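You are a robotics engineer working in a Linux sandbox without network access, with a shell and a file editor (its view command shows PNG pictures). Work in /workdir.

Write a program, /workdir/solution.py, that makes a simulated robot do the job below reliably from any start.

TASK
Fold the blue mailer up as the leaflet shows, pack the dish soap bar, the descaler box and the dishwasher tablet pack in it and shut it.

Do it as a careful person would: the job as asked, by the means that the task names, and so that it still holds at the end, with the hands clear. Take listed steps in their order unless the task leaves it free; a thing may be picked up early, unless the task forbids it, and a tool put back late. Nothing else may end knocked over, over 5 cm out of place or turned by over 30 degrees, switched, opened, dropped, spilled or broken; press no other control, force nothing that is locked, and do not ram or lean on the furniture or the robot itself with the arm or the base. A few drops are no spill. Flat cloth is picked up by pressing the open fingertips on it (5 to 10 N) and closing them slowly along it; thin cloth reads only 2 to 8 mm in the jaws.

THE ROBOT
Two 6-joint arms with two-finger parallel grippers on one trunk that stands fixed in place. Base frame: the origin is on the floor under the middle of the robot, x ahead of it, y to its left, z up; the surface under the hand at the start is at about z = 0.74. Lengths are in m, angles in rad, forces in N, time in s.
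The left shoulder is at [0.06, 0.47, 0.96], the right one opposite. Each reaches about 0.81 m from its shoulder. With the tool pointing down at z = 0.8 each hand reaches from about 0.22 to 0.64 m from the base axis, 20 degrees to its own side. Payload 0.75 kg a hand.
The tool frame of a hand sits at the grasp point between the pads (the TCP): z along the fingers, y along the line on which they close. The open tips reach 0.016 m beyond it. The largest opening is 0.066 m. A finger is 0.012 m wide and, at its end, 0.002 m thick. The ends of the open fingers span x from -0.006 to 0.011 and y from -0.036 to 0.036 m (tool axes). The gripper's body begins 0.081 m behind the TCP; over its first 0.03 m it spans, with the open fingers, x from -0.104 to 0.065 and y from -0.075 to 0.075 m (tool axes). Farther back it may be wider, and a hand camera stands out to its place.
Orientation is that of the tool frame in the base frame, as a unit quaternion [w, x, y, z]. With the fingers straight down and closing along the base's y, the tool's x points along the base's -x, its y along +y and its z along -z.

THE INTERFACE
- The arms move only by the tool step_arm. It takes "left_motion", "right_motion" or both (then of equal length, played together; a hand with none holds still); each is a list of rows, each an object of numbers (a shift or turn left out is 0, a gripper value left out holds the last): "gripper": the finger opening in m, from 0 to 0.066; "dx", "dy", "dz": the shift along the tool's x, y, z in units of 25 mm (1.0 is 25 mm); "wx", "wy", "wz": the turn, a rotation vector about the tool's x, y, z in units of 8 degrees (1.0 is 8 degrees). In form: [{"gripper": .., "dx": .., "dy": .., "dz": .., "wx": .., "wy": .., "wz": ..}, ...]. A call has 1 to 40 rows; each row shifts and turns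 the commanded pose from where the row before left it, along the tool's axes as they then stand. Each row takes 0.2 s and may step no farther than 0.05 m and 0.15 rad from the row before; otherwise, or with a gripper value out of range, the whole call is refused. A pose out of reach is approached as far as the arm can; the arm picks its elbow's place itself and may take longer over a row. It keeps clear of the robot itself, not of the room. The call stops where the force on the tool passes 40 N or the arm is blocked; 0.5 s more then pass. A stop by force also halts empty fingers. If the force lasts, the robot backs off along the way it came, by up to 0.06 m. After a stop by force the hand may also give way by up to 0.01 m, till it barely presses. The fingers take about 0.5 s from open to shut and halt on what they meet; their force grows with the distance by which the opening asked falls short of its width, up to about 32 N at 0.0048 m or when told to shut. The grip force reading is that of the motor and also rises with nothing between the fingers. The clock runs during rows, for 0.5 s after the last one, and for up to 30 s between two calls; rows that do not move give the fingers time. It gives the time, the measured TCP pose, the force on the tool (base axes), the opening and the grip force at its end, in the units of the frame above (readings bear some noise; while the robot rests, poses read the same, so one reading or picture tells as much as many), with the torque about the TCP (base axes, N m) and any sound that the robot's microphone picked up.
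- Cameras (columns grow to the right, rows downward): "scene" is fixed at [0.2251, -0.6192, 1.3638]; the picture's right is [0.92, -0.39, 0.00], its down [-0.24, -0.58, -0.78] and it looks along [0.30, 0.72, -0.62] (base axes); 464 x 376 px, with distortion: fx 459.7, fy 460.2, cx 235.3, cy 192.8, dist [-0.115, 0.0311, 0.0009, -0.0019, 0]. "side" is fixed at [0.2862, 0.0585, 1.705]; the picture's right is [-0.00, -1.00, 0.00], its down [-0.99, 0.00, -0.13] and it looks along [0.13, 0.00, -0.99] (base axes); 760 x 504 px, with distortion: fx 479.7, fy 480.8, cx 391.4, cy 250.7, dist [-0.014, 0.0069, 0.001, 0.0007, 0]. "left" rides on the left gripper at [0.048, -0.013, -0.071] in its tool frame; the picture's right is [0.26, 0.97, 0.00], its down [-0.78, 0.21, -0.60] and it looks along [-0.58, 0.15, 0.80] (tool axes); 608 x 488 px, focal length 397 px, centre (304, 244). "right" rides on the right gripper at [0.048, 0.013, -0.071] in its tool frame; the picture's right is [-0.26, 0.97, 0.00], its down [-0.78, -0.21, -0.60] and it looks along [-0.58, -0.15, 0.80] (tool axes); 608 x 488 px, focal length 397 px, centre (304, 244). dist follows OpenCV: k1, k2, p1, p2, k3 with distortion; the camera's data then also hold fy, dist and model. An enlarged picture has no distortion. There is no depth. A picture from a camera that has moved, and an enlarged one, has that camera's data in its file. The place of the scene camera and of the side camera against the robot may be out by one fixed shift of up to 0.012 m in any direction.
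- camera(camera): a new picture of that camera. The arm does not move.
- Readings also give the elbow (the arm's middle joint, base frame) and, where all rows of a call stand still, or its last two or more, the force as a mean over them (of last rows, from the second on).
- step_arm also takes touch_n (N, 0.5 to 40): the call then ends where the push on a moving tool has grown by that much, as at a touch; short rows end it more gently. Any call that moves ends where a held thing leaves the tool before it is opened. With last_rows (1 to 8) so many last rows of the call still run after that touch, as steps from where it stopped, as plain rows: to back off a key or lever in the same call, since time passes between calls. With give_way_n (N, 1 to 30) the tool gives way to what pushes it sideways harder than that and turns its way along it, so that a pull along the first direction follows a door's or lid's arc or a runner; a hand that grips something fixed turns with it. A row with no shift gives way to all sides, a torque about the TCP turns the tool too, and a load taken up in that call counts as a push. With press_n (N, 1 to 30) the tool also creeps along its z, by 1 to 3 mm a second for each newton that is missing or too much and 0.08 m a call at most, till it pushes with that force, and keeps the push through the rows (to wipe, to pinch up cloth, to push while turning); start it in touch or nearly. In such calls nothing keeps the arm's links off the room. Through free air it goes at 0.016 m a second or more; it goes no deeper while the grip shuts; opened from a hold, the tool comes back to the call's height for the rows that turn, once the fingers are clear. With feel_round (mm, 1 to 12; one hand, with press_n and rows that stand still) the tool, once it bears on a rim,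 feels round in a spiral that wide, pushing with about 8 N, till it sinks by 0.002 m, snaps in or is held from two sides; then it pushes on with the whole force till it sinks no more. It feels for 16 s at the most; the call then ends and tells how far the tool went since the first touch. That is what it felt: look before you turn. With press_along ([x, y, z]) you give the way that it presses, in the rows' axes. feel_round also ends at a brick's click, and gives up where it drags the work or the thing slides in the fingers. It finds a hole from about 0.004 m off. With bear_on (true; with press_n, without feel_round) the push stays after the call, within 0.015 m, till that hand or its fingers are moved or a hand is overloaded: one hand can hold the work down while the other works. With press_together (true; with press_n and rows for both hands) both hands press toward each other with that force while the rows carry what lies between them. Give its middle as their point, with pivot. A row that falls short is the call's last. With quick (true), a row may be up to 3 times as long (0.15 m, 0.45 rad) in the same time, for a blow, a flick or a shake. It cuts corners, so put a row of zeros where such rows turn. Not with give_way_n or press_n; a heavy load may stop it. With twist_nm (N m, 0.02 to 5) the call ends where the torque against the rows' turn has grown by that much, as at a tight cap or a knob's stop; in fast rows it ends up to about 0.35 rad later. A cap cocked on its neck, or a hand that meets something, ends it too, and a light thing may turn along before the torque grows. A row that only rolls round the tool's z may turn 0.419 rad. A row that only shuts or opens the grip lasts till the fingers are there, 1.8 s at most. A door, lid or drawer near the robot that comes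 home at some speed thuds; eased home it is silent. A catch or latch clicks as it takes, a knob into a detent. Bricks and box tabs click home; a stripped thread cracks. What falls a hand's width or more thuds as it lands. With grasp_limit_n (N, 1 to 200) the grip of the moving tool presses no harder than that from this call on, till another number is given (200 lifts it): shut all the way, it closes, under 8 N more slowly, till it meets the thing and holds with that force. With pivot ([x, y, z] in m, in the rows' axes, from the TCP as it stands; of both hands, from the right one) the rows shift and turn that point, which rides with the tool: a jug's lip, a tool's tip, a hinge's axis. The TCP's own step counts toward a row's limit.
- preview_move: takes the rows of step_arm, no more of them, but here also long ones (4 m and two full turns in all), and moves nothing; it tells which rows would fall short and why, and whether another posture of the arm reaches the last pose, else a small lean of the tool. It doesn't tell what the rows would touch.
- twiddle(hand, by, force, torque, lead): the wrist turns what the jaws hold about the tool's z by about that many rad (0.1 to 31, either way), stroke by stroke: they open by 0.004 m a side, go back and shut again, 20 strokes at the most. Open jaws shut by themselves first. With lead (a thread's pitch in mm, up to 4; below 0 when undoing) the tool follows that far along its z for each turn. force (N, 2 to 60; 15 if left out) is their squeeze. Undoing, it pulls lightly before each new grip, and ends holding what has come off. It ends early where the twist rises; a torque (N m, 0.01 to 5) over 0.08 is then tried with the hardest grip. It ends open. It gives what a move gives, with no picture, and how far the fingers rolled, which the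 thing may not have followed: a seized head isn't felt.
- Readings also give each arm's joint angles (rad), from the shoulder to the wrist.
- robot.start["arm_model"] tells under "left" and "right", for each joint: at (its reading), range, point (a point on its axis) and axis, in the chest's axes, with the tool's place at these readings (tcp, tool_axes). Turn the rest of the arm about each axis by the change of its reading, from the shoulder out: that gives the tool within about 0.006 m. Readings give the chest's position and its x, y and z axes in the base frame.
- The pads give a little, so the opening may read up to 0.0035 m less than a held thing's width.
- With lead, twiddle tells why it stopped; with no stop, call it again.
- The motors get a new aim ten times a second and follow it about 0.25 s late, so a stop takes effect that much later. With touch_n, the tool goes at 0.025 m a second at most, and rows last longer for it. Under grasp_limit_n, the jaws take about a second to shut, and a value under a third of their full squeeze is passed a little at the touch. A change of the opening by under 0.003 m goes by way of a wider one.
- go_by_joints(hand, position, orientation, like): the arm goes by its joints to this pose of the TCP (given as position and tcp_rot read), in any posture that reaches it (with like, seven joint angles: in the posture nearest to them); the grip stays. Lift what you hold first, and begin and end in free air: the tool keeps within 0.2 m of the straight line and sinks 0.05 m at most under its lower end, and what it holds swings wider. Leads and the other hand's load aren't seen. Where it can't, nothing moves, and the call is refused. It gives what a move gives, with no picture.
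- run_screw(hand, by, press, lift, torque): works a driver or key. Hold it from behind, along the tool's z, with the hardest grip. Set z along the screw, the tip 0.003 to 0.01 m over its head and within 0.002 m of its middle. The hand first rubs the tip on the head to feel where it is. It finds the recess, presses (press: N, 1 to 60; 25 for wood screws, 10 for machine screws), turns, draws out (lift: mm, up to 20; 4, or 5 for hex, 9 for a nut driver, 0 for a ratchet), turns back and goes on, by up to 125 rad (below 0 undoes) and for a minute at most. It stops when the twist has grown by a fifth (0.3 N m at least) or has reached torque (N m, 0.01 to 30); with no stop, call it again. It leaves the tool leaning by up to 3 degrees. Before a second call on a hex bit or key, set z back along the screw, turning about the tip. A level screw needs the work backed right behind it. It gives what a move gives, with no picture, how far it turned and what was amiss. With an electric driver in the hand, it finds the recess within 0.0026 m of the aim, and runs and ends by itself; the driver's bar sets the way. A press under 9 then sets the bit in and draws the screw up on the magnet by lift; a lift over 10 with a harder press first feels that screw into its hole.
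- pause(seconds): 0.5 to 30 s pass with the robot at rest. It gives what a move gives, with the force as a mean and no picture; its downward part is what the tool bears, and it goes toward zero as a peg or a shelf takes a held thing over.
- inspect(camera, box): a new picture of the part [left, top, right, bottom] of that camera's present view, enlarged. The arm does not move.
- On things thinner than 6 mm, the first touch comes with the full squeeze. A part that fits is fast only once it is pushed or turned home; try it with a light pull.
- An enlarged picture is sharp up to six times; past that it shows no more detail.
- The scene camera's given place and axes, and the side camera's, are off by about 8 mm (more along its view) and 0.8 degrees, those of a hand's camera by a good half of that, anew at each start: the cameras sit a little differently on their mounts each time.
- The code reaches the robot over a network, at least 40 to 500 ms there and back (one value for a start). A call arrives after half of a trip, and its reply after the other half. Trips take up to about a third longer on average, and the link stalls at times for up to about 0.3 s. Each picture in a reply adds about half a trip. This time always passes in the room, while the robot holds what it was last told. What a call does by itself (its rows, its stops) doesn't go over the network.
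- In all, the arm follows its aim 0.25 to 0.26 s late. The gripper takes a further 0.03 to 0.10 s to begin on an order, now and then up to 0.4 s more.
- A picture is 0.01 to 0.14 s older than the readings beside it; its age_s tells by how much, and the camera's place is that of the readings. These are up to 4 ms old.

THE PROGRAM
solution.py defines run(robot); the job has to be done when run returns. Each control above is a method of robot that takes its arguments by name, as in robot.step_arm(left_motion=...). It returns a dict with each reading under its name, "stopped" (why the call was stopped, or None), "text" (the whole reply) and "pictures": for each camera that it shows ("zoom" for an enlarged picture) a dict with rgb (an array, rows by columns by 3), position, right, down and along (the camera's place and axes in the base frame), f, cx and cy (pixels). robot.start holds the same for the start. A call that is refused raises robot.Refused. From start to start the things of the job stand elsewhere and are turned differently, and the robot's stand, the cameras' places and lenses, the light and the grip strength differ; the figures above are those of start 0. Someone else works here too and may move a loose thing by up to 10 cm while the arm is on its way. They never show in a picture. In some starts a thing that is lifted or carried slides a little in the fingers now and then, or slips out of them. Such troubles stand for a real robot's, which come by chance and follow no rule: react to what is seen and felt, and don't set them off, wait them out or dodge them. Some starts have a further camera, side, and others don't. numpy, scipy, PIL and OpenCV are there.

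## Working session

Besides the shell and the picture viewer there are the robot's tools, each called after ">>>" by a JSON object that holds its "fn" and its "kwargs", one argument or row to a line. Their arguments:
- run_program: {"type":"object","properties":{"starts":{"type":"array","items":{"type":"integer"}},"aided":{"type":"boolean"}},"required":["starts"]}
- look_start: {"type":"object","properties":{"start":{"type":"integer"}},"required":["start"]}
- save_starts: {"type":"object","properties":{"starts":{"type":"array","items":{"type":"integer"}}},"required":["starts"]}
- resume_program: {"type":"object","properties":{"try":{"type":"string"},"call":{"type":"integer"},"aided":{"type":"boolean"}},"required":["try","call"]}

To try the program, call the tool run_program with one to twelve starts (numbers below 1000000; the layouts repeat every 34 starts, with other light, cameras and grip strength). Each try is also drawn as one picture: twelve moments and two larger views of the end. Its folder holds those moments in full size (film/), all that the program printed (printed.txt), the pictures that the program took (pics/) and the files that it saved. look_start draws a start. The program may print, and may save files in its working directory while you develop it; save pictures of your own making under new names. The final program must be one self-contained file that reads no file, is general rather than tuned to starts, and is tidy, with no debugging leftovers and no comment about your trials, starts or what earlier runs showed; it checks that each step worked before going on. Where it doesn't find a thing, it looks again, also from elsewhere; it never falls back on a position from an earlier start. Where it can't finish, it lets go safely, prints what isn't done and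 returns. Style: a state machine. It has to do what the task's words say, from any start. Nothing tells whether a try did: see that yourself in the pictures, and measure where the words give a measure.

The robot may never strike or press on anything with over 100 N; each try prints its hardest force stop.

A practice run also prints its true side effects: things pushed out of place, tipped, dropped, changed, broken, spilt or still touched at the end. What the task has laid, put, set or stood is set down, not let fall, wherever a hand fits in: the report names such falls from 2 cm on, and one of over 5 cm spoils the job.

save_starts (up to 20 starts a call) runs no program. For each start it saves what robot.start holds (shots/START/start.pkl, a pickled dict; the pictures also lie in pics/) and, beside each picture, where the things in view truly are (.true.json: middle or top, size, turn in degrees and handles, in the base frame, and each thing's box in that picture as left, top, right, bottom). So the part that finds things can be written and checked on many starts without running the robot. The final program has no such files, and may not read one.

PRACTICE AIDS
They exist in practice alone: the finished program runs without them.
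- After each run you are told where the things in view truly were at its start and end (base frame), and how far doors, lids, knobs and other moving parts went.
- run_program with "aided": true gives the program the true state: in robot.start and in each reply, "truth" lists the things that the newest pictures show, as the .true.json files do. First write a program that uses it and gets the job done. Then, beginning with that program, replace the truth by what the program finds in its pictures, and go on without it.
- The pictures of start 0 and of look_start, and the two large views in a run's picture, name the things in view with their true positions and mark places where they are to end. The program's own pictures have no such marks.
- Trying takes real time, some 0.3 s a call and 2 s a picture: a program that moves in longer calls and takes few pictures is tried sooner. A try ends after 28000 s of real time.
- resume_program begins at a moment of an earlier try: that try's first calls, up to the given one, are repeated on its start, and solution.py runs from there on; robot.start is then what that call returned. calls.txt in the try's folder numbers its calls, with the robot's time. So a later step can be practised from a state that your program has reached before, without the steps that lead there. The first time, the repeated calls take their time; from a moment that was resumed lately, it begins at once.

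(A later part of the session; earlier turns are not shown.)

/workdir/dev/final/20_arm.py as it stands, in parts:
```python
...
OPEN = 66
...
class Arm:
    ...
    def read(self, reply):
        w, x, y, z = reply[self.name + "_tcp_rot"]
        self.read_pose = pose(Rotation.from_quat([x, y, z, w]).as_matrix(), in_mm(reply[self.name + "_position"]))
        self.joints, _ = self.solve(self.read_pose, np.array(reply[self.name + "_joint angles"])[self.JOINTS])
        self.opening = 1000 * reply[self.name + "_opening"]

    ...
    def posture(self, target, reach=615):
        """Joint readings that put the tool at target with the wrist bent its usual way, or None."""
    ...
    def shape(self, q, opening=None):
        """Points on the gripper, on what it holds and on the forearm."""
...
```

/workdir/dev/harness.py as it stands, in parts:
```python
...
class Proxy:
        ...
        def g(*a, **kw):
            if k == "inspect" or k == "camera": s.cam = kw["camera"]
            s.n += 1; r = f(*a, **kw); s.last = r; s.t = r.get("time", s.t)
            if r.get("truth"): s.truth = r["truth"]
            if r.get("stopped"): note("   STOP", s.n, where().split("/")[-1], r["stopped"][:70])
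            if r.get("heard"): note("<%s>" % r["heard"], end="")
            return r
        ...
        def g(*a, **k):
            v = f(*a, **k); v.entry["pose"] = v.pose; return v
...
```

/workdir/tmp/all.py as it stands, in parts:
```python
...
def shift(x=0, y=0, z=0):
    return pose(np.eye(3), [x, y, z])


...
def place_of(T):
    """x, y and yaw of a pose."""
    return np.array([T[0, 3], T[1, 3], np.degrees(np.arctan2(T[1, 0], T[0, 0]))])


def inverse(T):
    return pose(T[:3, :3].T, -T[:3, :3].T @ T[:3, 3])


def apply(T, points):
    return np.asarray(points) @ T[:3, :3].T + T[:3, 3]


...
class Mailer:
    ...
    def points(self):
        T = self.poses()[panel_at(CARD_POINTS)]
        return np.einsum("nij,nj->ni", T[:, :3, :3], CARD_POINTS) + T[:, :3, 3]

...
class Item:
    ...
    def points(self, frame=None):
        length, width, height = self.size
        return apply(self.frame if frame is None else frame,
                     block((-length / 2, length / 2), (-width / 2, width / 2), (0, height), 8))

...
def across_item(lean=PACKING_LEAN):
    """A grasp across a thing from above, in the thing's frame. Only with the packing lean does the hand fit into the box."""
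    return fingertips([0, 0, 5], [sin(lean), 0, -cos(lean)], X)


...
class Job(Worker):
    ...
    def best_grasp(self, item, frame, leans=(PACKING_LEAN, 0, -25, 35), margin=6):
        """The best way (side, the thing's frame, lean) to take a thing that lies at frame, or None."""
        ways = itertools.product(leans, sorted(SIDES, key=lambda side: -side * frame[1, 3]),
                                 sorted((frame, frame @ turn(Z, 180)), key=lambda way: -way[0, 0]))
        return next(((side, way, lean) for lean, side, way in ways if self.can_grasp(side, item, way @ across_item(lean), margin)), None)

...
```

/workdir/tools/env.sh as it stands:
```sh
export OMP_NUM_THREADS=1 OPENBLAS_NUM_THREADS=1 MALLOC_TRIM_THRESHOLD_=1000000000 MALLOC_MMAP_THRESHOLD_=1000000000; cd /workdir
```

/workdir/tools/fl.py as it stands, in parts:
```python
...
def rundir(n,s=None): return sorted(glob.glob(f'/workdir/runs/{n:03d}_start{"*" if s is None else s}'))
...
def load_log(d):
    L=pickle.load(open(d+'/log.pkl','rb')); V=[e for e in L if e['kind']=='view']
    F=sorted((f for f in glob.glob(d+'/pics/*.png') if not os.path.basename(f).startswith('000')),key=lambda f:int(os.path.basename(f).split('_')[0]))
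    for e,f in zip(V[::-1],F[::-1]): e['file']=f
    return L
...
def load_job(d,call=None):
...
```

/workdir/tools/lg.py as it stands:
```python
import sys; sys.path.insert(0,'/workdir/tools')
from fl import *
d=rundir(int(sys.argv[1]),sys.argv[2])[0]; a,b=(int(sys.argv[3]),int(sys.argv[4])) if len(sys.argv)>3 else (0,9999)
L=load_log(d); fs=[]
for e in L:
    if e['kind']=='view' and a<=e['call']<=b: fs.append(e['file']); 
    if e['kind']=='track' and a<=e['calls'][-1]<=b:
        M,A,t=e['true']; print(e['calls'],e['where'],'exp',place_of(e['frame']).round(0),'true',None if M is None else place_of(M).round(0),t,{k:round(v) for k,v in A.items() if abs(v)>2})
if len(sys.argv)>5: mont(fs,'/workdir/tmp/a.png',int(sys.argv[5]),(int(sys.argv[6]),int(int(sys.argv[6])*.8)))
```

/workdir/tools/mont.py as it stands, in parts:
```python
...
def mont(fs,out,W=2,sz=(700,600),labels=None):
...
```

View /workdir/tmp/a.png

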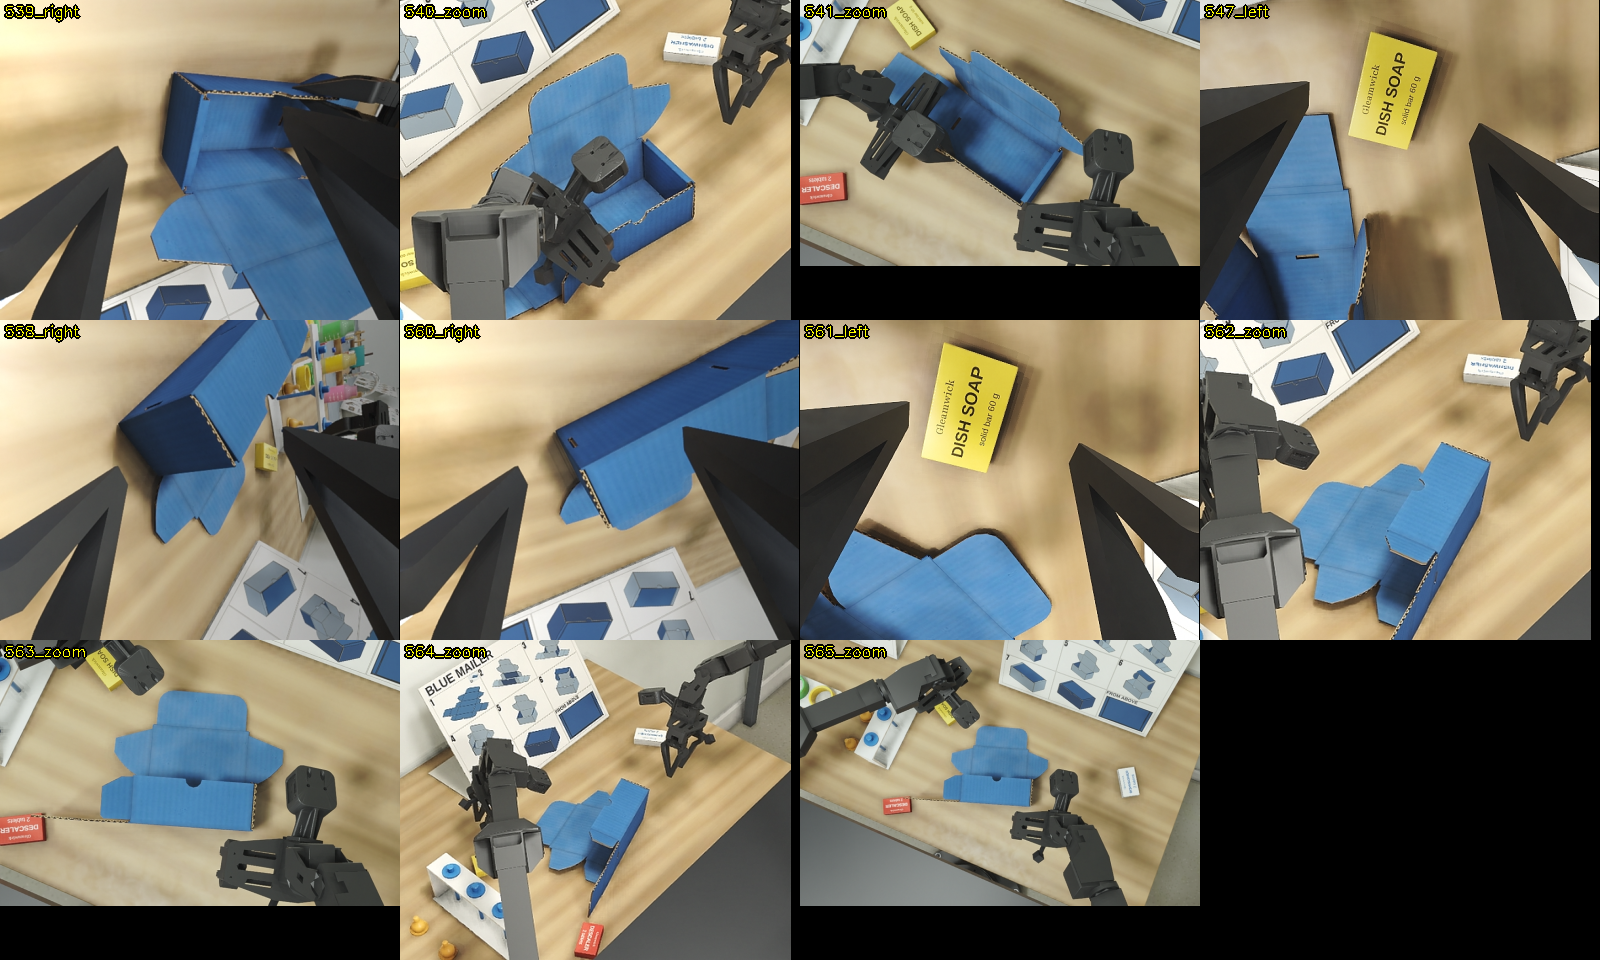

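```bash
cd /workdir; . tools/env.sh; cat dev/final/20_arm.py; cat dev/final/60_room.py; python3 - <<'E' | head -c 3000
exec(open('/workdir/tools/fl.py').read())
d=rundir(72,139)[0]; J=load_job(d,495)
print(place_of(J.mailer.frame),[ (i.name,place_of(i.frame)) for i in J.items],{k:place_of(v).round(0) for k,v in J.places.items()})
it=J.items[2]; g=J.best_grasp(it,it.frame); print(g[0],place_of(g[1]),g[2])
T=g[1]@across_item(g[2]); P=J.mailer.points(); a=J.arms[g[0]]
for z in (0,-14,-28,-40,-60):
    pts=a.shape(a.posture(T@shift(z=z)),OPEN); D,I=cKDTree(P).query(pts); k=D.argmin(); print(z,D.min(),apply(inverse(J.mailer.frame),P[I[k]]),apply(inverse(T@shift(z=z)),pts[k]))
E
```

```text
# ---------------------------------------------------------------- the arms

FINGERTIP = np.array([3.5, 0, 16])
OPEN = 66


def finger_points():
    points = []
    for z in np.r_[16, 12, np.arange(6, -82, -7.0)]:
        xs = np.interp(z, [-66, -58, 16], [-29, -28, -1.5]), np.interp(z, [-81, -62, -52, -36, 16], [16, 27, 27, 17, 8.5])
        ys = np.interp(z, [-81, 16], [6, 0]), np.interp(z, [-81, -42, 16], [27, 24, 1.8])
        points += [(x, y, z) for x in np.linspace(*xs, 3) for y in ys]
    return np.array(points)


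FINGER = finger_points()
GRIPPER_BODY = np.vstack([block((-25, 15), (-75, 75), (-110, -81), 14), block((15, 30), (-45, 45), (-110, -81), 20),
                          block((-104, -55), (-22, 22), (-145, -83), 16), block((-32, 28), (-30, 30), (-230, -110), 22)])


def hand_points(side, opening):
    """Points on the surface of a gripper, in its tool frame."""
    finger = FINGER + opening / 2 * Y
    camera = block((42, 65), (-12, 12), (-90, -65), 13) - side * 13 * Y
    return np.vstack([finger, finger * [1, -1, 1], GRIPPER_BODY, camera])


class Arm:
    """One arm: its kinematics, where it truly is, and the orders that make its soft joints follow an aim."""

    JOINTS = [0, 1, 3, 4, 5, 6]
    FRICTION_LAG = np.radians([0.25, 0.27, 0.24, 0.12, 0.15, 0.3])
    SAG = np.radians([0, 1.0, 0.98, 3.5, 0.7, 0])
    STIFFNESS = np.array([45, 265, 227, 12, 60, 12.0])
    PER_METRE = np.array([1e-3, 1e-3, 1e-3, 1, 1, 1])

    def __init__(self, start, side):
        self.side, self.name = side, SIDES[side]
        model = start["arm_model"][self.name]
        chest = pose(np.array(start["chest axes"], float).T, in_mm(start["chest position"]))
        self.rest, self.limits, points, axes = (np.array(model[key], float)[self.JOINTS]
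                                                for key in ("at", "range", "point", "axis"))
        self.points = apply(chest, 1000 * points)
        self.axes = np.array([unit(chest[:3, :3] @ axis) for axis in axes])
        self.tool = pose(Rotation.from_matrix(chest[:3, :3] @ np.array(model["tool_axes"]).T).as_matrix(),
                         apply(chest, 1000 * np.array(model["tcp"])))
        self.cross = np.array([np.cross(np.eye(3), axis) for axis in self.axes])
        self.offsets, self.base = np.zeros(6), np.eye(4)
        self.read(start)
        self.grip = self.opening
        self.camera = self.given_camera = inverse(self.read_pose) @ camera_pose(start["pictures"][self.name])
        self.held = np.zeros((0, 3))
        self.forget_orders()

    def read(self, reply):
        w, x, y, z = reply[self.name + "_tcp_rot"]
        self.read_pose = pose(Rotation.from_quat([x, y, z, w]).as_matrix(), in_mm(reply[self.name + "_position"]))
        self.joints, _ = self.solve(self.read_pose, np.array(reply[self.name + "_joint angles"])[self.JOINTS])
        self.opening = 1000 * reply[self.name + "_opening"]

    def forget_orders(self):
        """Take the place where the arm is as its aim, as the robot does after a stop."""
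        self.goal = self.joints.copy()
        self.drift, self.trim, self.load = np.zeros(6), np.zeros(6), np.zeros(3)
        self.order = self.order_for(self.goal)
        self.anchored = False

    def chain(self, q):
        """The tool's pose, and each joint's point and axis."""
        angle = (q - self.rest)[:, None, None]
        turns = np.eye(3) + np.sin(angle) * self.cross + (1 - np.cos(angle)) * self.cross @ self.cross
        R, p, points, axes = np.eye(3), np.zeros(3), [], []
        for joint, point, axis in zip(turns, self.points, self.axes):
            points.append(R @ point + p)
            axes.append(R @ axis)
            R, p = R @ joint, p + R @ (point - joint @ point)
        return pose(R, p) @ self.tool, np.array(points), np.array(axes)

    def solve(self, target, q):
        for _ in range(25):
            T, points, axes = self.chain(q)
            error = difference(T, target) * self.PER_METRE
            if np.abs(error).max() < 2e-5:
                break
            J = np.hstack([np.cross(axes, T[:3, 3] - points), axes]).T * self.PER_METRE[:, None]
            step = np.linalg.solve(J.T @ J + 1e-5 * np.eye(6), J.T @ error)
            q = q + step * min(1, 0.4 / np.abs(step).max())
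        return q, np.abs(error).max() < 1e-3

    def pose_at(self, q):
        return self.base @ self.chain(q + self.offsets)[0]

    @property
    def pose(self):
        return self.pose_at(self.joints)

    @property
    def aim(self):
        return self.pose_at(self.goal)

    def allows(self, q, margin=0.03):
        return bool((q > self.limits[:, 0] + margin).all() and (q < self.limits[:, 1] - margin).all())

    def posture(self, target, reach=615):
        """Joint readings that put the tool at target with the wrist bent its usual way, or None."""
        target = inverse(self.base) @ target
        if np.linalg.norm(apply(target, -200 * Z) - self.points[1]) > reach:
            return None
        for roll, spin in ((0, 0), (1.3, -2), (-1.3, 2)):
            q, found = self.solve(target, np.array([0.9, 0.4, 1.8, roll, 0.9, spin]))
            if q[4] < 0:
                q, found = self.solve(target, q + [0, 0, 0, np.pi, -2 * q[4], np.pi])
            q = (q - self.offsets + np.pi) % (2 * np.pi) - np.pi
            if found and self.allows(q):
                return q
        return None

    def is_easy(self, target):
        """Whether the arm reaches target with room to spare in all joints."""
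        q = self.posture(target, 603)
        return q is not None and q[4] > 0.25 and self.allows(q, np.array([0.1, 0.1, 0.1, 0.3, 0.1, 0.1]))

    def trace(self, poses):
        """Joint readings along poses that follow on from the present aim."""
        q, path = self.goal + self.offsets, []
        for T in poses:
            q, found = self.solve(inverse(self.base) @ T, q)
            if not (found and self.allows(q - self.offsets)):
                raise Trouble(f"the {self.name} arm cannot reach {np.round(T[:3, 3])}")
            path.append(q - self.offsets)
        return path

    def order_for(self, q):
        """The joint angles to ask for so that the arm rests at q, bearing its weight and pushing with its load."""
        T, points, axes = self.chain(q)
        levers = [np.cross(axes, p - points) / 1000 for p in (points[2], points[4], apply(T, [-50, 0, -120]), T[:3, 3])]
        index = np.arange(6)
        sag = self.SAG * (0.6 * levers[0][:, 2] * (index < 2) + 1.12 * levers[1][:, 2] * (index < 3) + levers[2][:, 2])
        lag = self.FRICTION_LAG + 0.41 * np.abs(sag) * (index < 3)
        return q + sag + levers[3] @ self.load / self.STIFFNESS + self.drift * lag + self.trim

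    def subdivided(self, path, pace, swing):
        """The joint path with points put in, so that the tool steps no more than pace mm and swing rad."""
        points, a = [], self.goal
        for b in path:
            n = max(1, int(np.ceil(np.abs(b - a).max() / 0.22)))
            while True:
                part = np.linspace(a, b, n + 1)
                poses = [self.pose_at(q) for q in part]
                steps = np.array([difference(A, B) for A, B in zip(poses, poses[1:])])
                excess = max(np.linalg.norm(steps[:, :3], axis=1).max() / pace,
                             np.linalg.norm(steps[:, 3:], axis=1).max() / swing)
                if excess <= 1.02:
                    break
                n = max(n + 1, int(n * excess))
            points += list(part[1:])
            a = b
        return points

    def rows(self, path, load):
        """Rows for step_arm along a joint path, over which the push changes evenly to load (N, base axes)."""
        rows, before = [], self.chain(self.order)[0]
        for q, push in zip(path, np.linspace(self.load, load, len(path) + 1)[1:]):
            self.drift = np.clip(self.drift + (q - self.goal) / 0.002, -1, 1)
            self.goal, self.load = q, push
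            change = self.order_for(q) - self.order
            size = difference(before, self.chain(self.order + change)[0])
            self.order = self.order + change / max(1, np.linalg.norm(size[:3]) / 47, np.linalg.norm(size[3:]) / 0.143)
            after = self.chain(self.order)[0]
            step = inverse(before) @ after
            values = np.r_[step[:3, 3] / 25, np.degrees(rotation_vector(step[:3, :3])) / 8]
            rows.append(dict(zip(("dx", "dy", "dz", "wx", "wy", "wz"), values.tolist())))
            before = after
        return rows

    def learn(self):
        """Take up half of the error that is left after a free move."""
        self.trim = self.trim + np.where(np.abs(self.drift) > 0.9, 0.5 * (self.goal - self.joints), 0)

    def shape(self, q, opening=None):
        """Points on the gripper, on what it holds and on the forearm."""
        T, points, axes = self.chain(q + self.offsets)
        hand = np.vstack([hand_points(self.side, self.grip if opening is None else opening), self.held])
        across = axes_from(axes[3], axes[4])
        ring = 35 * np.array([[cos(a), sin(a), 0] for a in range(0, 360, 45)]) @ across.T
        spine = points[4] - np.arange(0, 300, 30)[:, None] * across[:, 2] * np.sign(across[:, 2] @ (points[4] - points[2]))
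        return apply(self.base, np.vstack([apply(T, hand), (spine[:, None] + ring).reshape(-1, 3)]))


# ---------------------------------------------------------------- the room

class Room:
    """The table's edges, and a map of what stands round the work place: the robot's stand, the rack, the leaflet."""

    CELL = 5
    XS, YS, ZS = np.arange(100, 801, CELL), np.arange(-560, 561, CELL), np.arange(0, 301, CELL)
    CELLS = grid(XS, YS, [0])[:, :, 0]
    STAND_EDGE, STAND_HEIGHT, RACK_HEIGHT, LEAFLET_SLOPE = 180, 88, 112, 2

    def __init__(self):
        self.front, self.right, self.rack = self.XS[0], self.YS[0], self.YS[-1]
        self.set_heights(np.zeros(self.CELLS.shape[:2]))

    def find_edges(self, views, blank):
        """The table ends at a straight line beyond which all is greyer than the wood."""
        def step(points, outward):
            total = 0
            for view in views:
                beyond = points + 5 * outward
                greyer = view.seen_at(view.blueness, beyond) - view.seen_at(view.blueness, points - 5 * outward)
                floor = (view.seen_at(view.light, beyond) > 0.3) & (view.seen_at(view.blue, beyond) == 0)
                total += view.seen_at(view.wood, points - 5 * outward) * floor * np.clip(greyer - 0.04, 0, 0.15)
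            return total

        x, y = blank[:2, 3]
        self.front = self.XS[(step(self.CELLS, -X).sum(1) * (self.XS < x - 40)).argmax()]
        self.right = self.YS[(step(self.CELLS, -Y).sum(0) * (self.YS < y - 150)).argmax()]

    def on_table(self, points, margin=0):
        return (points[..., 0] > self.front + margin) & (points[..., 1] > self.right + margin)

    def find_obstacles(self, views, loose):
        """Whatever hides the wood and is not one of the loose things (given as points) is in the way."""
        wood = sum(view.seen_at(view.wood, self.CELLS) for view in views)
        other = sum(view.seen_at((1 - view.wood) * (view.light > 0.6), self.CELLS) for view in views)
        taken = cKDTree(loose[:, :2]).query(self.CELLS[..., :2])[0] < 14
        blocked = self.on_table(self.CELLS, 10) & ~taken & (wood < np.maximum(other, 0.5))
        blocked &= ndimage.binary_opening(blocked, np.ones((5, 5)), border_value=1)
        beside = blocked & (np.abs(self.CELLS[..., 0] - 420) < 100) & (self.CELLS[..., 1] > 180)
        self.rack = self.CELLS[beside, 1].min(initial=self.YS[-1])
        heights = self.LEAFLET_SLOPE * self.CELL * np.cumsum(blocked, axis=0) * blocked
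        self.set_heights(np.where(self.YS > self.rack - 15, self.RACK_HEIGHT * blocked, heights))

    def set_heights(self, heights):
        self.heights = heights
        solid = self.ZS < np.where(self.XS[:, None] <= self.STAND_EDGE, self.STAND_HEIGHT, heights)[..., None]
        self.distance = np.int16(self.CELL * (ndimage.distance_transform_edt(~solid) - ndimage.distance_transform_edt(solid)))

    def clearance(self, points):
        cells = np.rint((points - [self.XS[0], self.YS[0], 0]) / self.CELL).astype(int)
        cells = np.clip(cells, 0, np.array(self.distance.shape) - 1)
        return self.distance[tuple(cells.T)].min() - self.CELL / 2


[406.8 -36.1 -12. ] [('descaler box', array([255., 180., 120.])), ('dishwasher tablet pack', array([ 540., -345.,   30.])), ('dish soap bar', array([539.5, 167.5,  61. ]))] {'left': array([ 415., -110.,   10.]), 'closing': array([355., -70., -10.]), 'stand back': array([385., -70.,   0.]), 'lift front': array([385., -70.,   0.]), 'lift back': array([355., -30.,   0.]), 'stand front': array([385., -70.,   0.]), 'right': array([405., -40., -10.])}
1 [539.5 167.5  61. ] 15
0 2.4159215199610387 [54.3 99.  87.4] [-104.     7.3  -98.5]
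-14 2.1558890559615254 [55.3 93.  99.4] [-104.     7.3  -98.5]
-28 1.2229947529513072 [55.3 93.  99.4] [-104.     7.3  -83. ]
-40 3.3790592060502855 [ 56.3  93.  111.3] [-104.     7.3  -83. ]
-60 2.1078891863689275 [ 63.1  65.3 191.7] [-104.   22. -145.]
```

```bash
cd /workdir; . tools/env.sh; grep -v "^$" runs/072_start141/printed.txt | head; awk -F'[: ]+' '$1>=72 && $1<=140' runs/072_start141/moves.txt | cut -c1-170 | grep -E "drag|press" | head -c 6000; python3 tools/lg.py 72 141 72 140 | cut -c1-200; python3 - <<'E' | head -c 3000
exec(open('/workdir/tools/fl.py').read())
d=rundir(72,141)[0]; J=load_job(d)
print(place_of(J.mailer.frame),[ (i.name,place_of(i.frame)) for i in J.items],{k:place_of(v).round(0) for k,v in J.places.items()})
E
```

```text
FAILED lay the blank straight 91
lay the blank straight: the mailer has been moved
FAILED lay the blank straight 107
FAILED lay the blank straight 137
Not done: lay the blank straight, calibrate, lift the front wall, lift the back wall, stand the back wall up, stand the front wall up, fold the right ears in, raise the right wall, lock the right wall, fold the left ears in, raise the left wall, lock the left wall, set the box down, pack the descaler box, pack the tablet pack, pack the soap bar, fold the left wing, fold the right wing, fold the tuck flap, shut the lid
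calls 148 time 229.0
72 124s drag:1656 | L -25 173 6 e 0 3 1 r4.0 F -0 -2 20 g0 | R -1 -131 40 e -1 -1 -0 r0.5 F 0 1 1 g0 | 
73 125s drag:1656 | L -25 173 6 e 0 3 1 r4.0 F -2 -2 19 g0 | R -1 -132 11 e -1 -2 -1 r0.5 F -0 -0 2 g0 | 
74 126s drag:1656 | L -25 173 6 e 0 3 1 r4.0 F -1 -1 19 g0 | R 0 -129 12 e 0 1 1 r0.2 F -1 1 0 g0 | 
75 128s drag:1656 | L -25 173 6 e 0 3 1 r4.2 F -1 -2 18 g0 | R 1 -129 5 e 1 1 1 r0.3 F -3 -3 6 g0 | 
76 129s drag:1656 | L -24 173 6 e 1 3 1 r4.1 F -0 -3 18 g0 | R 1 -129 5 e 1 1 0 r1.1 F -2 1 18 g0 | 
77 130s drag:1657 | L -25 173 6 e 0 3 1 r4.4 F 4 -6 18 g0 | R 1 -129 5 e 1 1 1 r1.1 F -3 -9 21 g0 | 
78 133s drag:1659 | L -234 187 4 e -0 18 -2 r3.1 F 10 -2 8 g0 | R -38 -63 5 e 3 -0 1 r0.5 F -2 -9 19 g0 | 
79 134s drag:1661 | L -16 185 4 e 9 15 -1 r3.1 F 9 -2 7 g0 | R 2 -130 6 e 2 0 1 r0.6 F -1 -2 5 g0 | 
80 135s drag:1661 | L -16 185 4 e 9 15 -1 r3.0 F 11 -2 8 g0 | R -2 -142 72 e -2 0 -0 r0.2 F 1 0 -2 g0 | 
81 139s drag:1661 | L -17 185 4 e 8 15 -1 r3.0 F 11 -2 9 g0 | R -8 -285 256 e 0 2 2 r0.4 F 0 -1 -1 g66 | 
82 141s drag:1661 | L -28 175 6 e -3 5 -0 r0.9 F -0 0 -2 g0 | R -8 -286 256 e 1 1 2 r0.5 F 1 0 -1 g66 | 
83 142s drag:1661 | L -27 193 68 e -2 2 -2 r0.5 F 2 -2 -2 g0 | R -7 -286 257 e 1 1 2 r0.5 F 1 0 -1 g66 | 
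84 147s drag:1661 | L -9 368 253 e -1 2 -1 r0.5 F 0 -0 -1 g66 | R -7 -286 258 e 2 1 3 r0.6 F 0 -0 0 g66 | 
85 150s drag:1662 | L -9 369 254 e -1 2 0 r0.4 F -0 0 -1 g66 | R -5 -166 137 e 1 -2 -2 r0.6 F 0 0 1 g66 | 
87 152s drag:1662 | L -9 369 255 e -0 2 1 r0.4 F 1 -0 -0 g66 | R -77 -121 154 e -2 1 -1 r0.4 F 3 2 -0 g66 | 
92 156s drag:1654 | L -252 305 256 e -1 2 1 r0.5 F 1 0 -1 g66 | R 72 -265 255 e 0 1 0 r0.6 F 0 0 -1 g66 | 
93 160s drag:1656 | L -2 129 38 e -2 -1 -1 r0.8 F -5 2 0 g0 | R 73 -265 256 e 1 1 2 r0.5 F 1 -0 -1 g66 | 
108 174s drag:1654 | L -23 137 110 e 2 1 2 r0.3 F 1 -0 -1 g66 | R 79 -264 255 e 1 1 1 r0.4 F 0 0 -2 g66 | 
109 178s drag:1654 | L -279 284 254 e -0 1 -1 r0.3 F 3 -2 0 g66 | R 79 -264 256 e 1 0 2 r0.4 F 0 -0 -2 g66 | 
110 182s drag:1656 | L -1 129 37 e -1 -1 -2 r0.4 F -4 4 1 g0 | R 79 -265 257 e 2 0 3 r0.6 F 2 0 -1 g66 | 
114 184s drag:1656 | L -1 130 10 e -1 0 -2 r0.2 F -1 2 1 g0 | R 79 -264 257 e 2 0 3 r0.6 F 0 0 -1 g66 | 
115 185s drag:1656 | L -1 130 10 e -1 -0 -2 r0.2 F -1 2 -0 g0 | R 79 -264 257 e 2 0 3 r0.6 F 0 0 -1 g66 | 
116 186s drag:1656 | L 1 130 6 e 1 -0 2 r0.3 F -5 5 3 g0 | R 79 -264 257 e 2 0 3 r0.6 F 2 0 -1 g66 | 
117 187s drag:1656 | L 1 130 5 e 1 -0 1 r2.5 F 0 -4 16 g0 | R 79 -264 258 e 2 1 3 r0.7 F 1 1 -2 g66 | 
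118 191s drag:1656 | L 1 130 5 e 1 -0 1 r2.6 F -0 -2 16 g0 | R -0 -132 38 e -0 -2 -1 r0.4 F 1 0 2 g0 | 
119 192s drag:1656 | L 1 130 5 e 1 -0 1 r2.6 F -1 -1 17 g0 | R -0 -132 10 e -0 -2 -1 r0.3 F 1 0 2 g0 | 
120 193s drag:1656 | L 1 130 5 e 1 -0 1 r2.6 F -1 -3 15 g0 | R -0 -130 11 e -0 0 -0 r0.3 F 0 0 -1 g0 | 
121 194s drag:1656 | L 1 130 5 e 1 -0 1 r2.6 F -1 -2 16 g0 | R -0 -129 6 e -0 1 1 r0.3 F -2 -2 2 g0 | 
122 195s drag:1656 | L 1 130 5 e 1 -0 1 r2.7 F 1 -3 15 g0 | R -0 -129 5 e -0 1 1 r2.3 F -5 -1 18 g0 | 
123 196s drag:1657 | L 0 130 5 e 0 -0 1 r2.6 F 9 -5 14 g0 | R -1 -128 5 e -0 1 1 r1.7 F -2 -8 19 g0 | 
124 199s drag:1659 | L -144 98 3 e -1 9 -2 r1.7 F 11 -4 7 g0 | R -6 -128 5 e -6 0 1 r1.4 F -4 -8 20 g0 | 
125 200s drag:1661 | L 3 138 3 e 3 8 -2 r1.6 F 10 -2 8 g0 | R -4 -126 6 e -4 4 1 r0.8 F -4 -2 6 g0 | 
126 202s drag:1661 | L 3 138 3 e 3 8 -2 r1.6 F 9 -2 7 g0 | R 0 -142 72 e 0 0 -0 r0.3 F 2 2 -2 g0 | 
127 206s drag:1661 | L 2 138 3 e 2 8 -2 r1.7 F 9 -2 8 g0 | R -7 -286 256 e 2 1 1 r0.5 F 1 0 -2 g66 | 
128 207s drag:1661 | L -6 130 4 e -6 0 -1 r0.7 F 1 -2 -2 g0 | R -7 -286 256 e 2 1 2 r0.5 F 0 0 -2 g66 | 
129 208s drag:1661 | L -1 143 73 e -1 1 0 r0.5 F 3 -4 -2 g0 | R -7 -286 256 e 2 1 2 r0.6 F 0 0 -2 g66 | 
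130 212s drag:1661 | L -9 369 255 e -1 2 0 r0.3 F 3 -1 1 g66 | R -6 -286 257 e 2 1 3 r0.6 F 0 -0 -0 g66 | 
131 215s drag:1662 | L -10 369 255 e -1 2 0 r0.3 F 2 -1 1 g66 | R -5 -165 138 e 1 -1 -0 r0.6 F 1 -0 2 g66 | 
133 217s drag:1662 | L -10 369 255 e -2 3 0 r0.2 F 3 -1 -0 g66 | R -77 -122 154 e -2 -1 -1 r0.6 F 3 1 -0 g66 | 
[86, 88, 89, 90, 91] step:1524/place_blank:1624/bring_to:1682/drag:1662 exp [375. -40.  -0.] true [449. -62. -33.] 0 {}
[94, 95, 96] step:1524/place_blank:1624/bring_to:1682/drag:1656 exp [435. -60. -30.] true [449. -62. -33.] 0 {}
[102, 104, 105, 106, 107] step:1527/recover:1543 exp [446. -62. -33.] true [449. -62. -33.] 0 {}
[111, 112, 113] step:1524/place_blank:1624/bring_to:1682/drag:1656 exp [446. -62. -33.] true [449. -62. -33.] 0 {}
[132, 134, 135, 136, 137] step:1524/place_blank:1624/bring_to:1682/drag:1662 exp [375. -40.   0.] true [404. -42. -14.] 0 {}
[445.6 -62.4 -33. ] [('descaler box', array([615., 165.,   0.])), ('dishwasher tablet pack', array([ 473., -380.,  162.])), ('dish soap bar', array([360., 270.,   0.]))] {'left': array([375., -40.,   0.]), 'closing': array([375., -40.,   0.]), 'stand back': array([375., -40.,   0.]), 'lift front': array([375., -40.,   0.]), 'lift back': array([375., -20.,   0.]), 'stand front': array([375., -40.,   0.]), 'right': array([375.,  10.,   0.])}
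```

View /workdir/runs/072_start141/film.png

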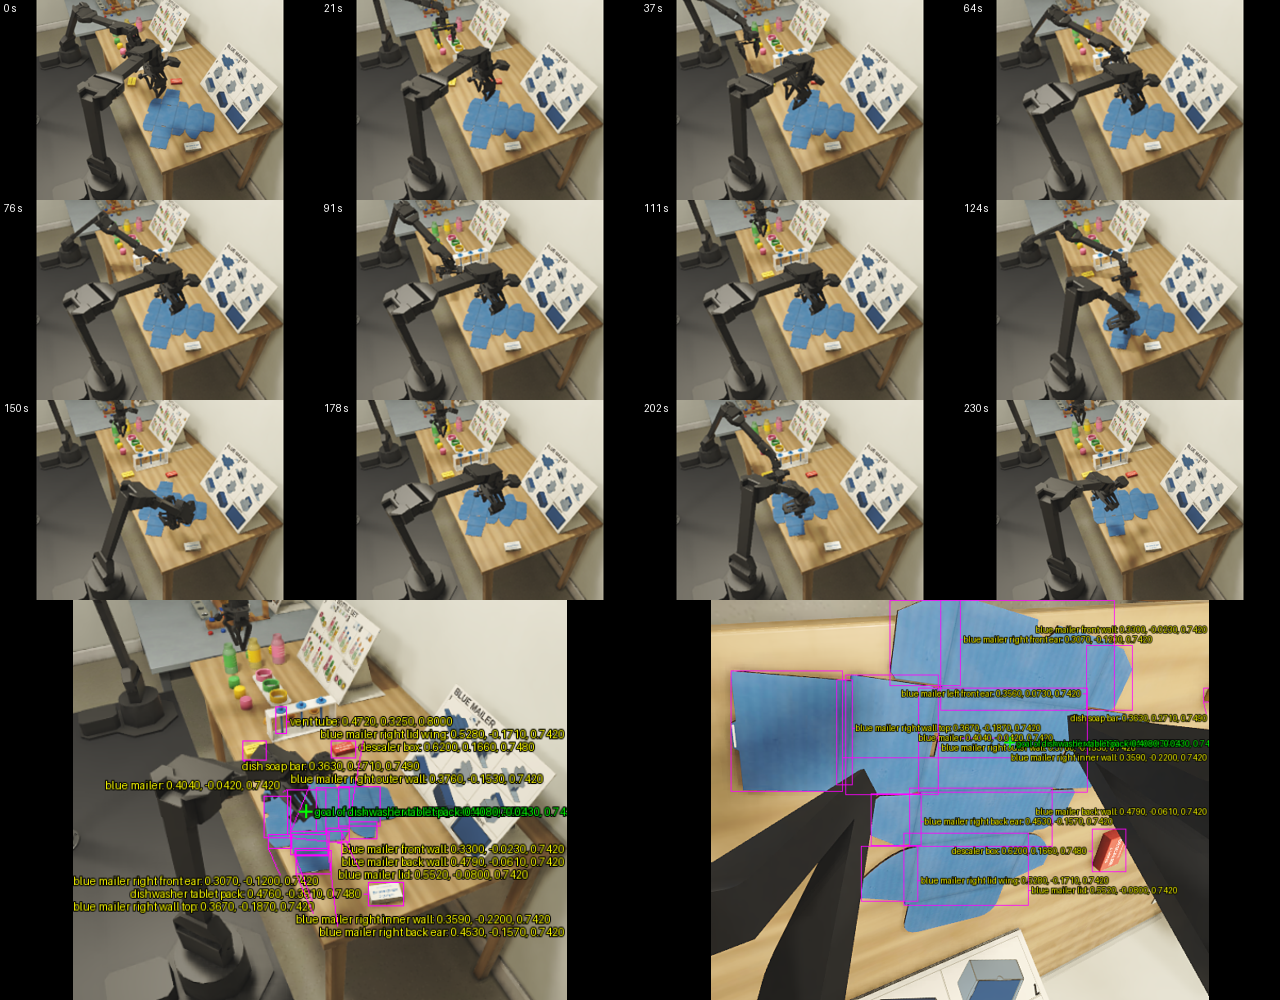

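```bash
cd /workdir; . tools/env.sh; python3 - <<'E' | head -c 5000
exec(open('/workdir/tools/fl.py').read())
def ab(k): return "".join(w[0] if len(k.split())>1 else w[:2] for w in k.split())
for st,a,b in ((145,455,515),(146,650,780),(148,590,640)):
  d=rundir(72,st)[0]; L=load_log(d)
  for e in L:
    if e['kind']=='track' and a<=e['calls'][-1]<=b:
        r=e.get('result'); M,A,t=e['true']
        print(st,e['calls'],e['where'][-30:], None if r is None else (place_of(r[0]).round(0),' '.join('%s%d/%s'%(ab(k),round(v),round(A[k]) if k in A else '?') for k,v in r[1].items() if abs(v)>3)))
E
python3 tools/lg.py 72 145 470 477 3 530 | cut -c1-200
```

```text
145 [456, 458, 459, 460] step:1524/fold_ears:1817 (array([372.,   2.,  -1.]), 'fr87/86 ba77/77 lbe-20/-21 lfe-22/-22 rbe76/74 rfe74/73')
145 [473, 475, 476, 477] step:1524/raise_side:1841 (array([375.,   2.,  -1.]), 'fr87/87 ba88/88 lbe-20/-20 lfe-20/-20 ro25/? rt28/27 rbe77/? rfe75/74')
145 [490, 492, 493, 494] step:1524/raise_side:1841 (array([373.,   2.,  -1.]), 'fr86/87 ba87/87 lbe-19/-20 lfe-21/-20 ro22/? rt35/32 rbe75/? rfe74/73')
145 [507, 509, 510, 511] step:1524/raise_side:1841 (array([374.,   2.,  -1.]), 'fr86/87 ba88/88 lbe-19/-20 lfe-21/-20 ro21/? rt37/35 rbe75/? rfe74/73')
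146 [657, 659, 660, 661, 662] step:1524/pack:2049 (array([372., -13.,   0.]), 'fr89/88 ba86/? lo90/? lt81/? li98/? lbe89/? lfe89/? ro90/90 rt81/82 ri98/98 rbe89/89 rfe89/89')
146 [675, 676, 677, 678] step:1524/pack:2061 None
146 [691, 693, 694, 695, 696] step:1527/recover:1543 (array([372., -13.,   0.]), 'fr88/88 ba86/85 lo90/? lt81/81 li98/? lbe89/? lfe89/? ro90/90 rt81/82 ri98/98 rbe89/89 rfe89/89')
146 [700, 702, 703, 704, 705] step:1524/pack:2049 (array([372., -13.,   0.]), 'fr88/88 ba86/? lo90/? lt81/? li98/? lbe89/? lfe89/? ro90/90 rt81/82 ri98/98 rbe89/89 rfe89/89')
146 [718, 720, 721, 722, 723] step:1527/recover:1543 (array([372., -12.,   0.]), 'fr89/88 ba86/85 lo90/? lt81/81 li98/? lbe89/? lfe89/? ro90/90 rt81/82 ri98/98 rbe89/89 rfe89/89')
146 [727, 729, 730, 731, 732] step:1524/pack:2049 (array([372., -13.,   0.]), 'fr88/88 ba86/? lo90/? lt81/? li98/? lbe89/? lfe89/? ro90/90 rt81/82 ri98/98 rbe89/89 rfe89/89')
146 [750, 751, 752, 753] step:1524/pack:2061 None
146 [767, 769, 770, 771, 772] step:1527/recover:1543 (array([369., -11.,  -2.]), 'fr88/88 ba86/86 lo90/? lt81/81 li98/? lbe89/? lfe89/? ro90/90 rt81/82 ri98/98 rbe89/89 rfe89/89')
148 [597, 599, 600, 601, 602] step:1524/pack:2049 (array([377., -47.,   2.]), 'fr87/87 ba86/? lo90/? lt81/? li98/? lbe89/? lfe89/? ro90/90 rt81/86 ri98/93 rbe89/89 rfe89/89')
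148 [615, 616, 617, 618] step:1524/pack:2061 None
148 [632, 634, 635, 636, 637] step:1527/recover:1543 (array([377., -47.,   2.]), 'fr87/87 ba86/85 lo90/? lt81/82 li98/? lbe89/? lfe89/? ro90/90 rt81/86 ri98/93 rbe89/89 rfe89/89')
[473, 475, 476, 477] step:1524/raise_side:1841 exp [372.   2.  -1.] true [371.   3.  -1.] 0 {'left front ear': -20, 'front': 87, 'back': 88, 'left back ear': -20, 'right top': 27, 'right front ear': 7
```

View /workdir/tmp/a.png

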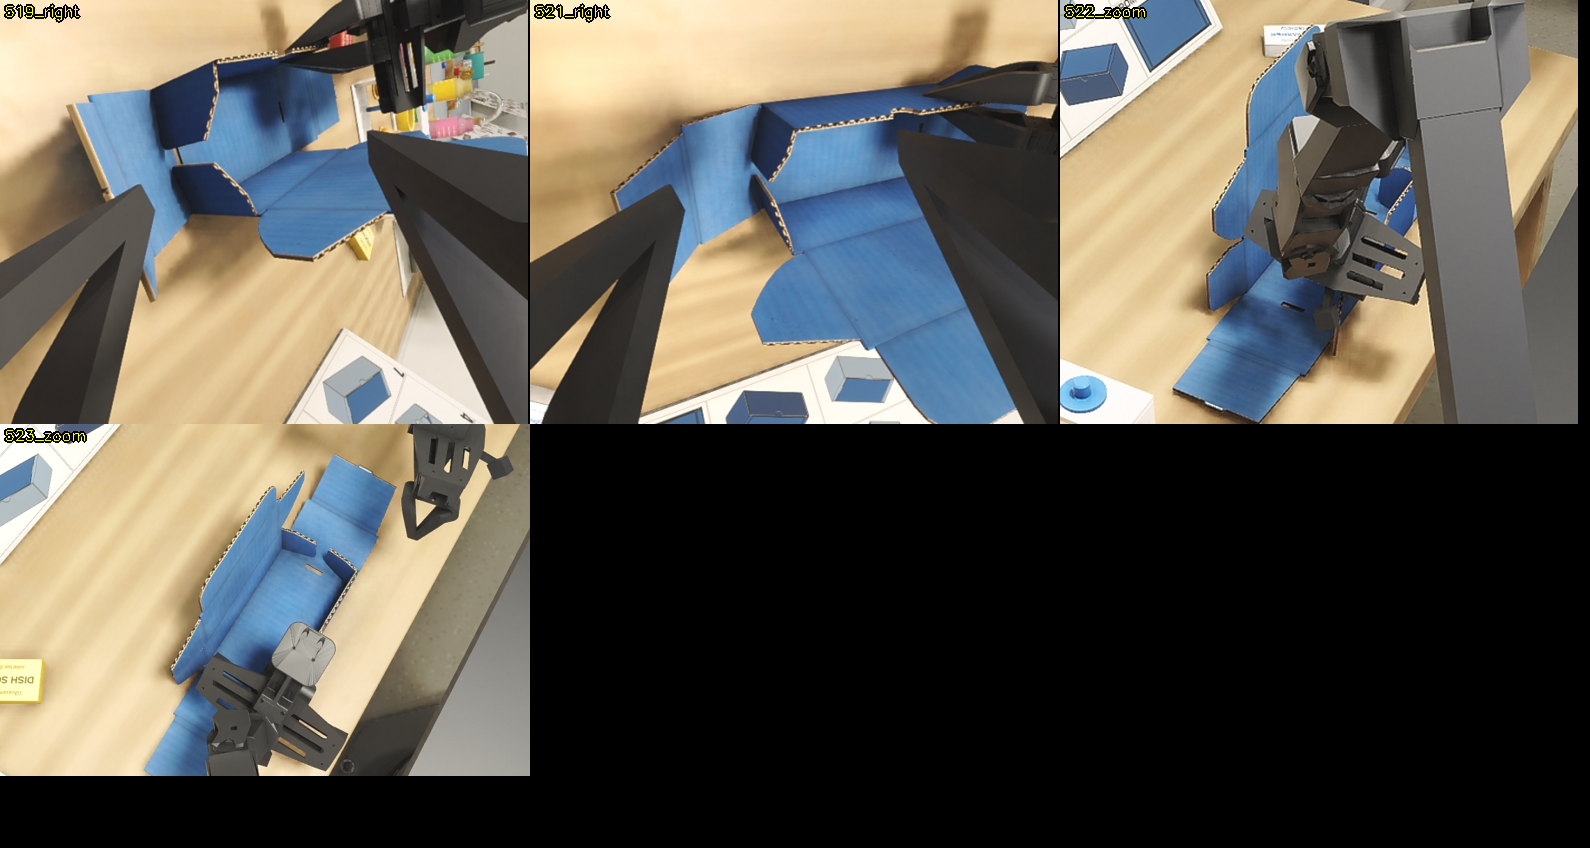

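```bash
cd /workdir; . tools/env.sh; awk -F'[: ]+' '$1>=461 && $1<=472' runs/072_start145/moves.txt | cut -c1-170; echo; awk -F'[: ]+' '$1>=414 && $1<=425' runs/072_start136/moves.txt | cut -c1-170; ls runs/072_start145
```

```text
461 677s raise_side:1828 | L -48 42 33 e -1 3 -1 r1.9 F -1 -1 16 g2 | R -7 -223 150 e -1 -1 -0 r0.8 F 2 1 -2 g66 | 
462 678s raise_side:1829 | L -48 52 66 e -0 3 -4 r0.8 F 2 -2 -3 g2 | R -7 -224 150 e -1 -1 -0 r0.7 F 3 0 -2 g66 | 
463 680s raise_side:1830 | L -48 52 67 e -0 2 -3 r0.6 F 2 -1 -2 g2 | R -7 -165 76 e -1 -3 -3 r0.8 F -2 -1 2 g66 | 
464 682s raise_side:1833 | L -46 44 32 e 1 5 -1 r2.1 F -5 10 21 g2 | R -5 -137 118 e 1 -4 -3 r0.9 F -0 -2 -3 g66 | 
465 684s raise_side:1835 | L -46 43 32 e 2 4 -1 r2.1 F -6 9 21 g2 | R -5 -75 141 e 1 -4 -3 r0.8 F -2 -3 1 g66 | 
466 685s raise_side:1836 | L -46 43 32 e 2 4 -1 r2.1 F -4 8 20 g2 | R -4 -20 110 e 2 -3 -2 r0.9 F -2 -4 2 g66 | 
467 688s raise_side:1837 | L -45 43 32 e 2 4 -1 r2.2 F -4 9 20 g2 | R -6 -184 157 e 0 -2 -1 r0.8 F 2 2 -2 g66 | 
468 690s nudge_back_wall:1844 | L -45 43 32 e 2 3 -1 r2.2 F -5 7 20 g2 | R 97 -124 185 e 1 -2 -3 r0.5 F -4 -1 1 g66 | 
469 691s nudge_back_wall:1846 | L -45 42 32 e 2 3 -1 r2.2 F -4 6 19 g2 | R 95 -38 187 e -2 0 -2 r0.4 F -3 -3 1 g66 | 
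470 694s nudge_back_wall:1847 | L -45 42 32 e 2 3 -1 r2.2 F -4 7 19 g2 | R 21 -40 190 e 5 -2 1 r0.6 F 4 2 -1 g66 | 
471 695s nudge_back_wall:1848 | L -45 42 32 e 2 3 -1 r2.2 F -3 6 18 g2 | R 69 -128 190 e 3 -1 1 r0.5 F 3 1 -1 g66 | 
472 701s raise_side:1841 | L -45 42 32 e 3 2 -1 r2.3 F -3 6 18 g2 | R -5 -170 140 e -1 0 0 r0.2 F 0 0 1 g66 | 

414 579s raise_side:1828 | L -48 42 33 e -1 2 -1 r2.1 F -1 -0 16 g2 | R -7 -222 149 e -1 0 -1 r0.6 F 1 1 -2 g66 | 
415 580s raise_side:1829 | L -48 52 67 e -2 1 -3 r0.7 F 2 -2 -2 g2 | R -6 -223 149 e 0 -0 -1 r0.7 F 3 1 -1 g66 | 
416 582s raise_side:1830 | L -49 52 68 e -2 2 -2 r0.8 F 0 -2 -3 g2 | R -7 -164 75 e -1 -3 -3 r0.5 F -2 -2 2 g66 | 
417 584s raise_side:1833 | L -47 45 33 e -0 5 -0 r1.6 F -6 10 20 g2 | R -6 -136 118 e 0 -4 -3 r1.0 F 0 -1 -2 g66 | 
418 586s raise_side:1835 | L -47 45 33 e -0 5 -0 r1.6 F -6 8 20 g2 | R -5 -75 142 e 1 -3 -3 r0.7 F -1 -3 2 g66 | 
419 588s raise_side:1836 | L -47 45 33 e -0 5 -0 r1.8 F -4 9 20 g2 | R -4 -20 113 e 2 -3 -0 r0.6 F -0 -2 4 g66 | 
420 591s raise_side:1837 | L -47 45 33 e 0 5 -1 r1.8 F -5 8 19 g2 | R -6 -183 157 e -0 -1 -1 r0.2 F 3 2 -2 g66 | 
421 592s nudge_back_wall:1844 | L -47 44 33 e 0 5 -1 r1.8 F -4 6 19 g2 | R 96 -122 187 e -0 -0 -2 r0.4 F -3 -1 1 g66 | 
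422 594s nudge_back_wall:1846 | L -47 44 33 e 0 4 -1 r1.8 F -4 6 18 g2 | R 94 -39 187 e -2 -0 -2 r0.2 F -5 -2 1 g66 | 
423 596s nudge_back_wall:1847 | L -47 44 32 e 0 4 -1 r1.8 F -4 6 19 g2 | R 21 -41 189 e 6 -3 0 r0.6 F 5 2 -1 g66 | 
424 598s nudge_back_wall:1848 | L -46 44 32 e 0 4 -1 r1.8 F -3 7 18 g2 | R 69 -127 188 e 2 -0 -1 r0.5 F 3 2 -1 g66 | 
425 604s raise_side:1841 | L -46 44 33 e 1 4 -1 r1.8 F -4 5 18 g2 | R -16 -168 148 e 0 1 1 r0.3 F 1 0 2 g66 | 
calls.txt
film
film.png
log.pkl
marks.pkl
moves.txt
pics
printed.txt
solution.py
start.pkl
states.txt
```

```bash
cd /workdir; . tools/env.sh; python3 - <<'E' | head -c 5000
exec(open('/workdir/tools/fl.py').read())
for st,a,b in ((145,470,520),):
  d=rundir(72,st)[0]; L=load_log(d)
  for e in L:
    if e['kind']=='view' and a<=e['call']<=b:
        print(e['call'],e['source'],[(t['name'][12:],t['now']) for t in e['truth'] or [] if 'right' in t['name'] and 'now' in t])
fs=sorted(glob.glob(d+'/film/*'))[-3:]; print(fs)
V=[e['file'] for e in L if e['kind']=='view' and e['call'] in (473,475,477)]
d=rundir(72,136)[0]; L=load_log(d)
V+=[e['file'] for e in L if e['kind']=='view' and 426<=e['call']<=430 and e['source']!='scene']
mont(V,'/workdir/tmp/a.png',3,(560,450))
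E
```

```text
473 right [('right inner wall', 1.3), ('right lid wing', 0.1), ('right wall top', 26.8)]
475 right [('right front ear', 73.7), ('right inner wall', 1.3), ('right lid wing', 0.1)]
476 scene [('right front ear', 73.7), ('right inner wall', 1.3), ('right lid wing', 0.1)]
477 side [('right front ear', 73.7), ('right inner wall', 1.3), ('right lid wing', 0.1)]
490 right [('right inner wall', 1.3), ('right lid wing', 0.1), ('right wall top', 32.0)]
492 right [('right inner wall', 1.3), ('right front ear', 72.9), ('right lid wing', 0.1)]
493 scene [('right inner wall', 1.3), ('right front ear', 72.9), ('right lid wing', 0.1)]
494 side [('right inner wall', 1.3), ('right front ear', 72.9), ('right lid wing', 0.1)]
507 right [('right inner wall', 1.3), ('right lid wing', 0.1), ('right wall top', 35.4)]
509 right [('right front ear', 72.9), ('right inner wall', 1.3), ('right lid wing', 0.1)]
510 scene [('right front ear', 72.9), ('right inner wall', 1.3), ('right lid wing', 0.1)]
511 side [('right front ear', 72.9), ('right inner wall', 1.3), ('right lid wing', 0.1)]
517 right [('right inner wall', 1.3), ('right lid wing', 0.1), ('right wall top', 35.4)]
519 right [('right inner wall', 1.3), ('right lid wing', 0.1)]
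520 left [('right inner wall', 1.3), ('right lid wing', 0.1)]
['/workdir/runs/072_start145/film/09_516s.png', '/workdir/runs/072_start145/film/10_712s.png', '/workdir/runs/072_start145/film/11_788s.png']
```

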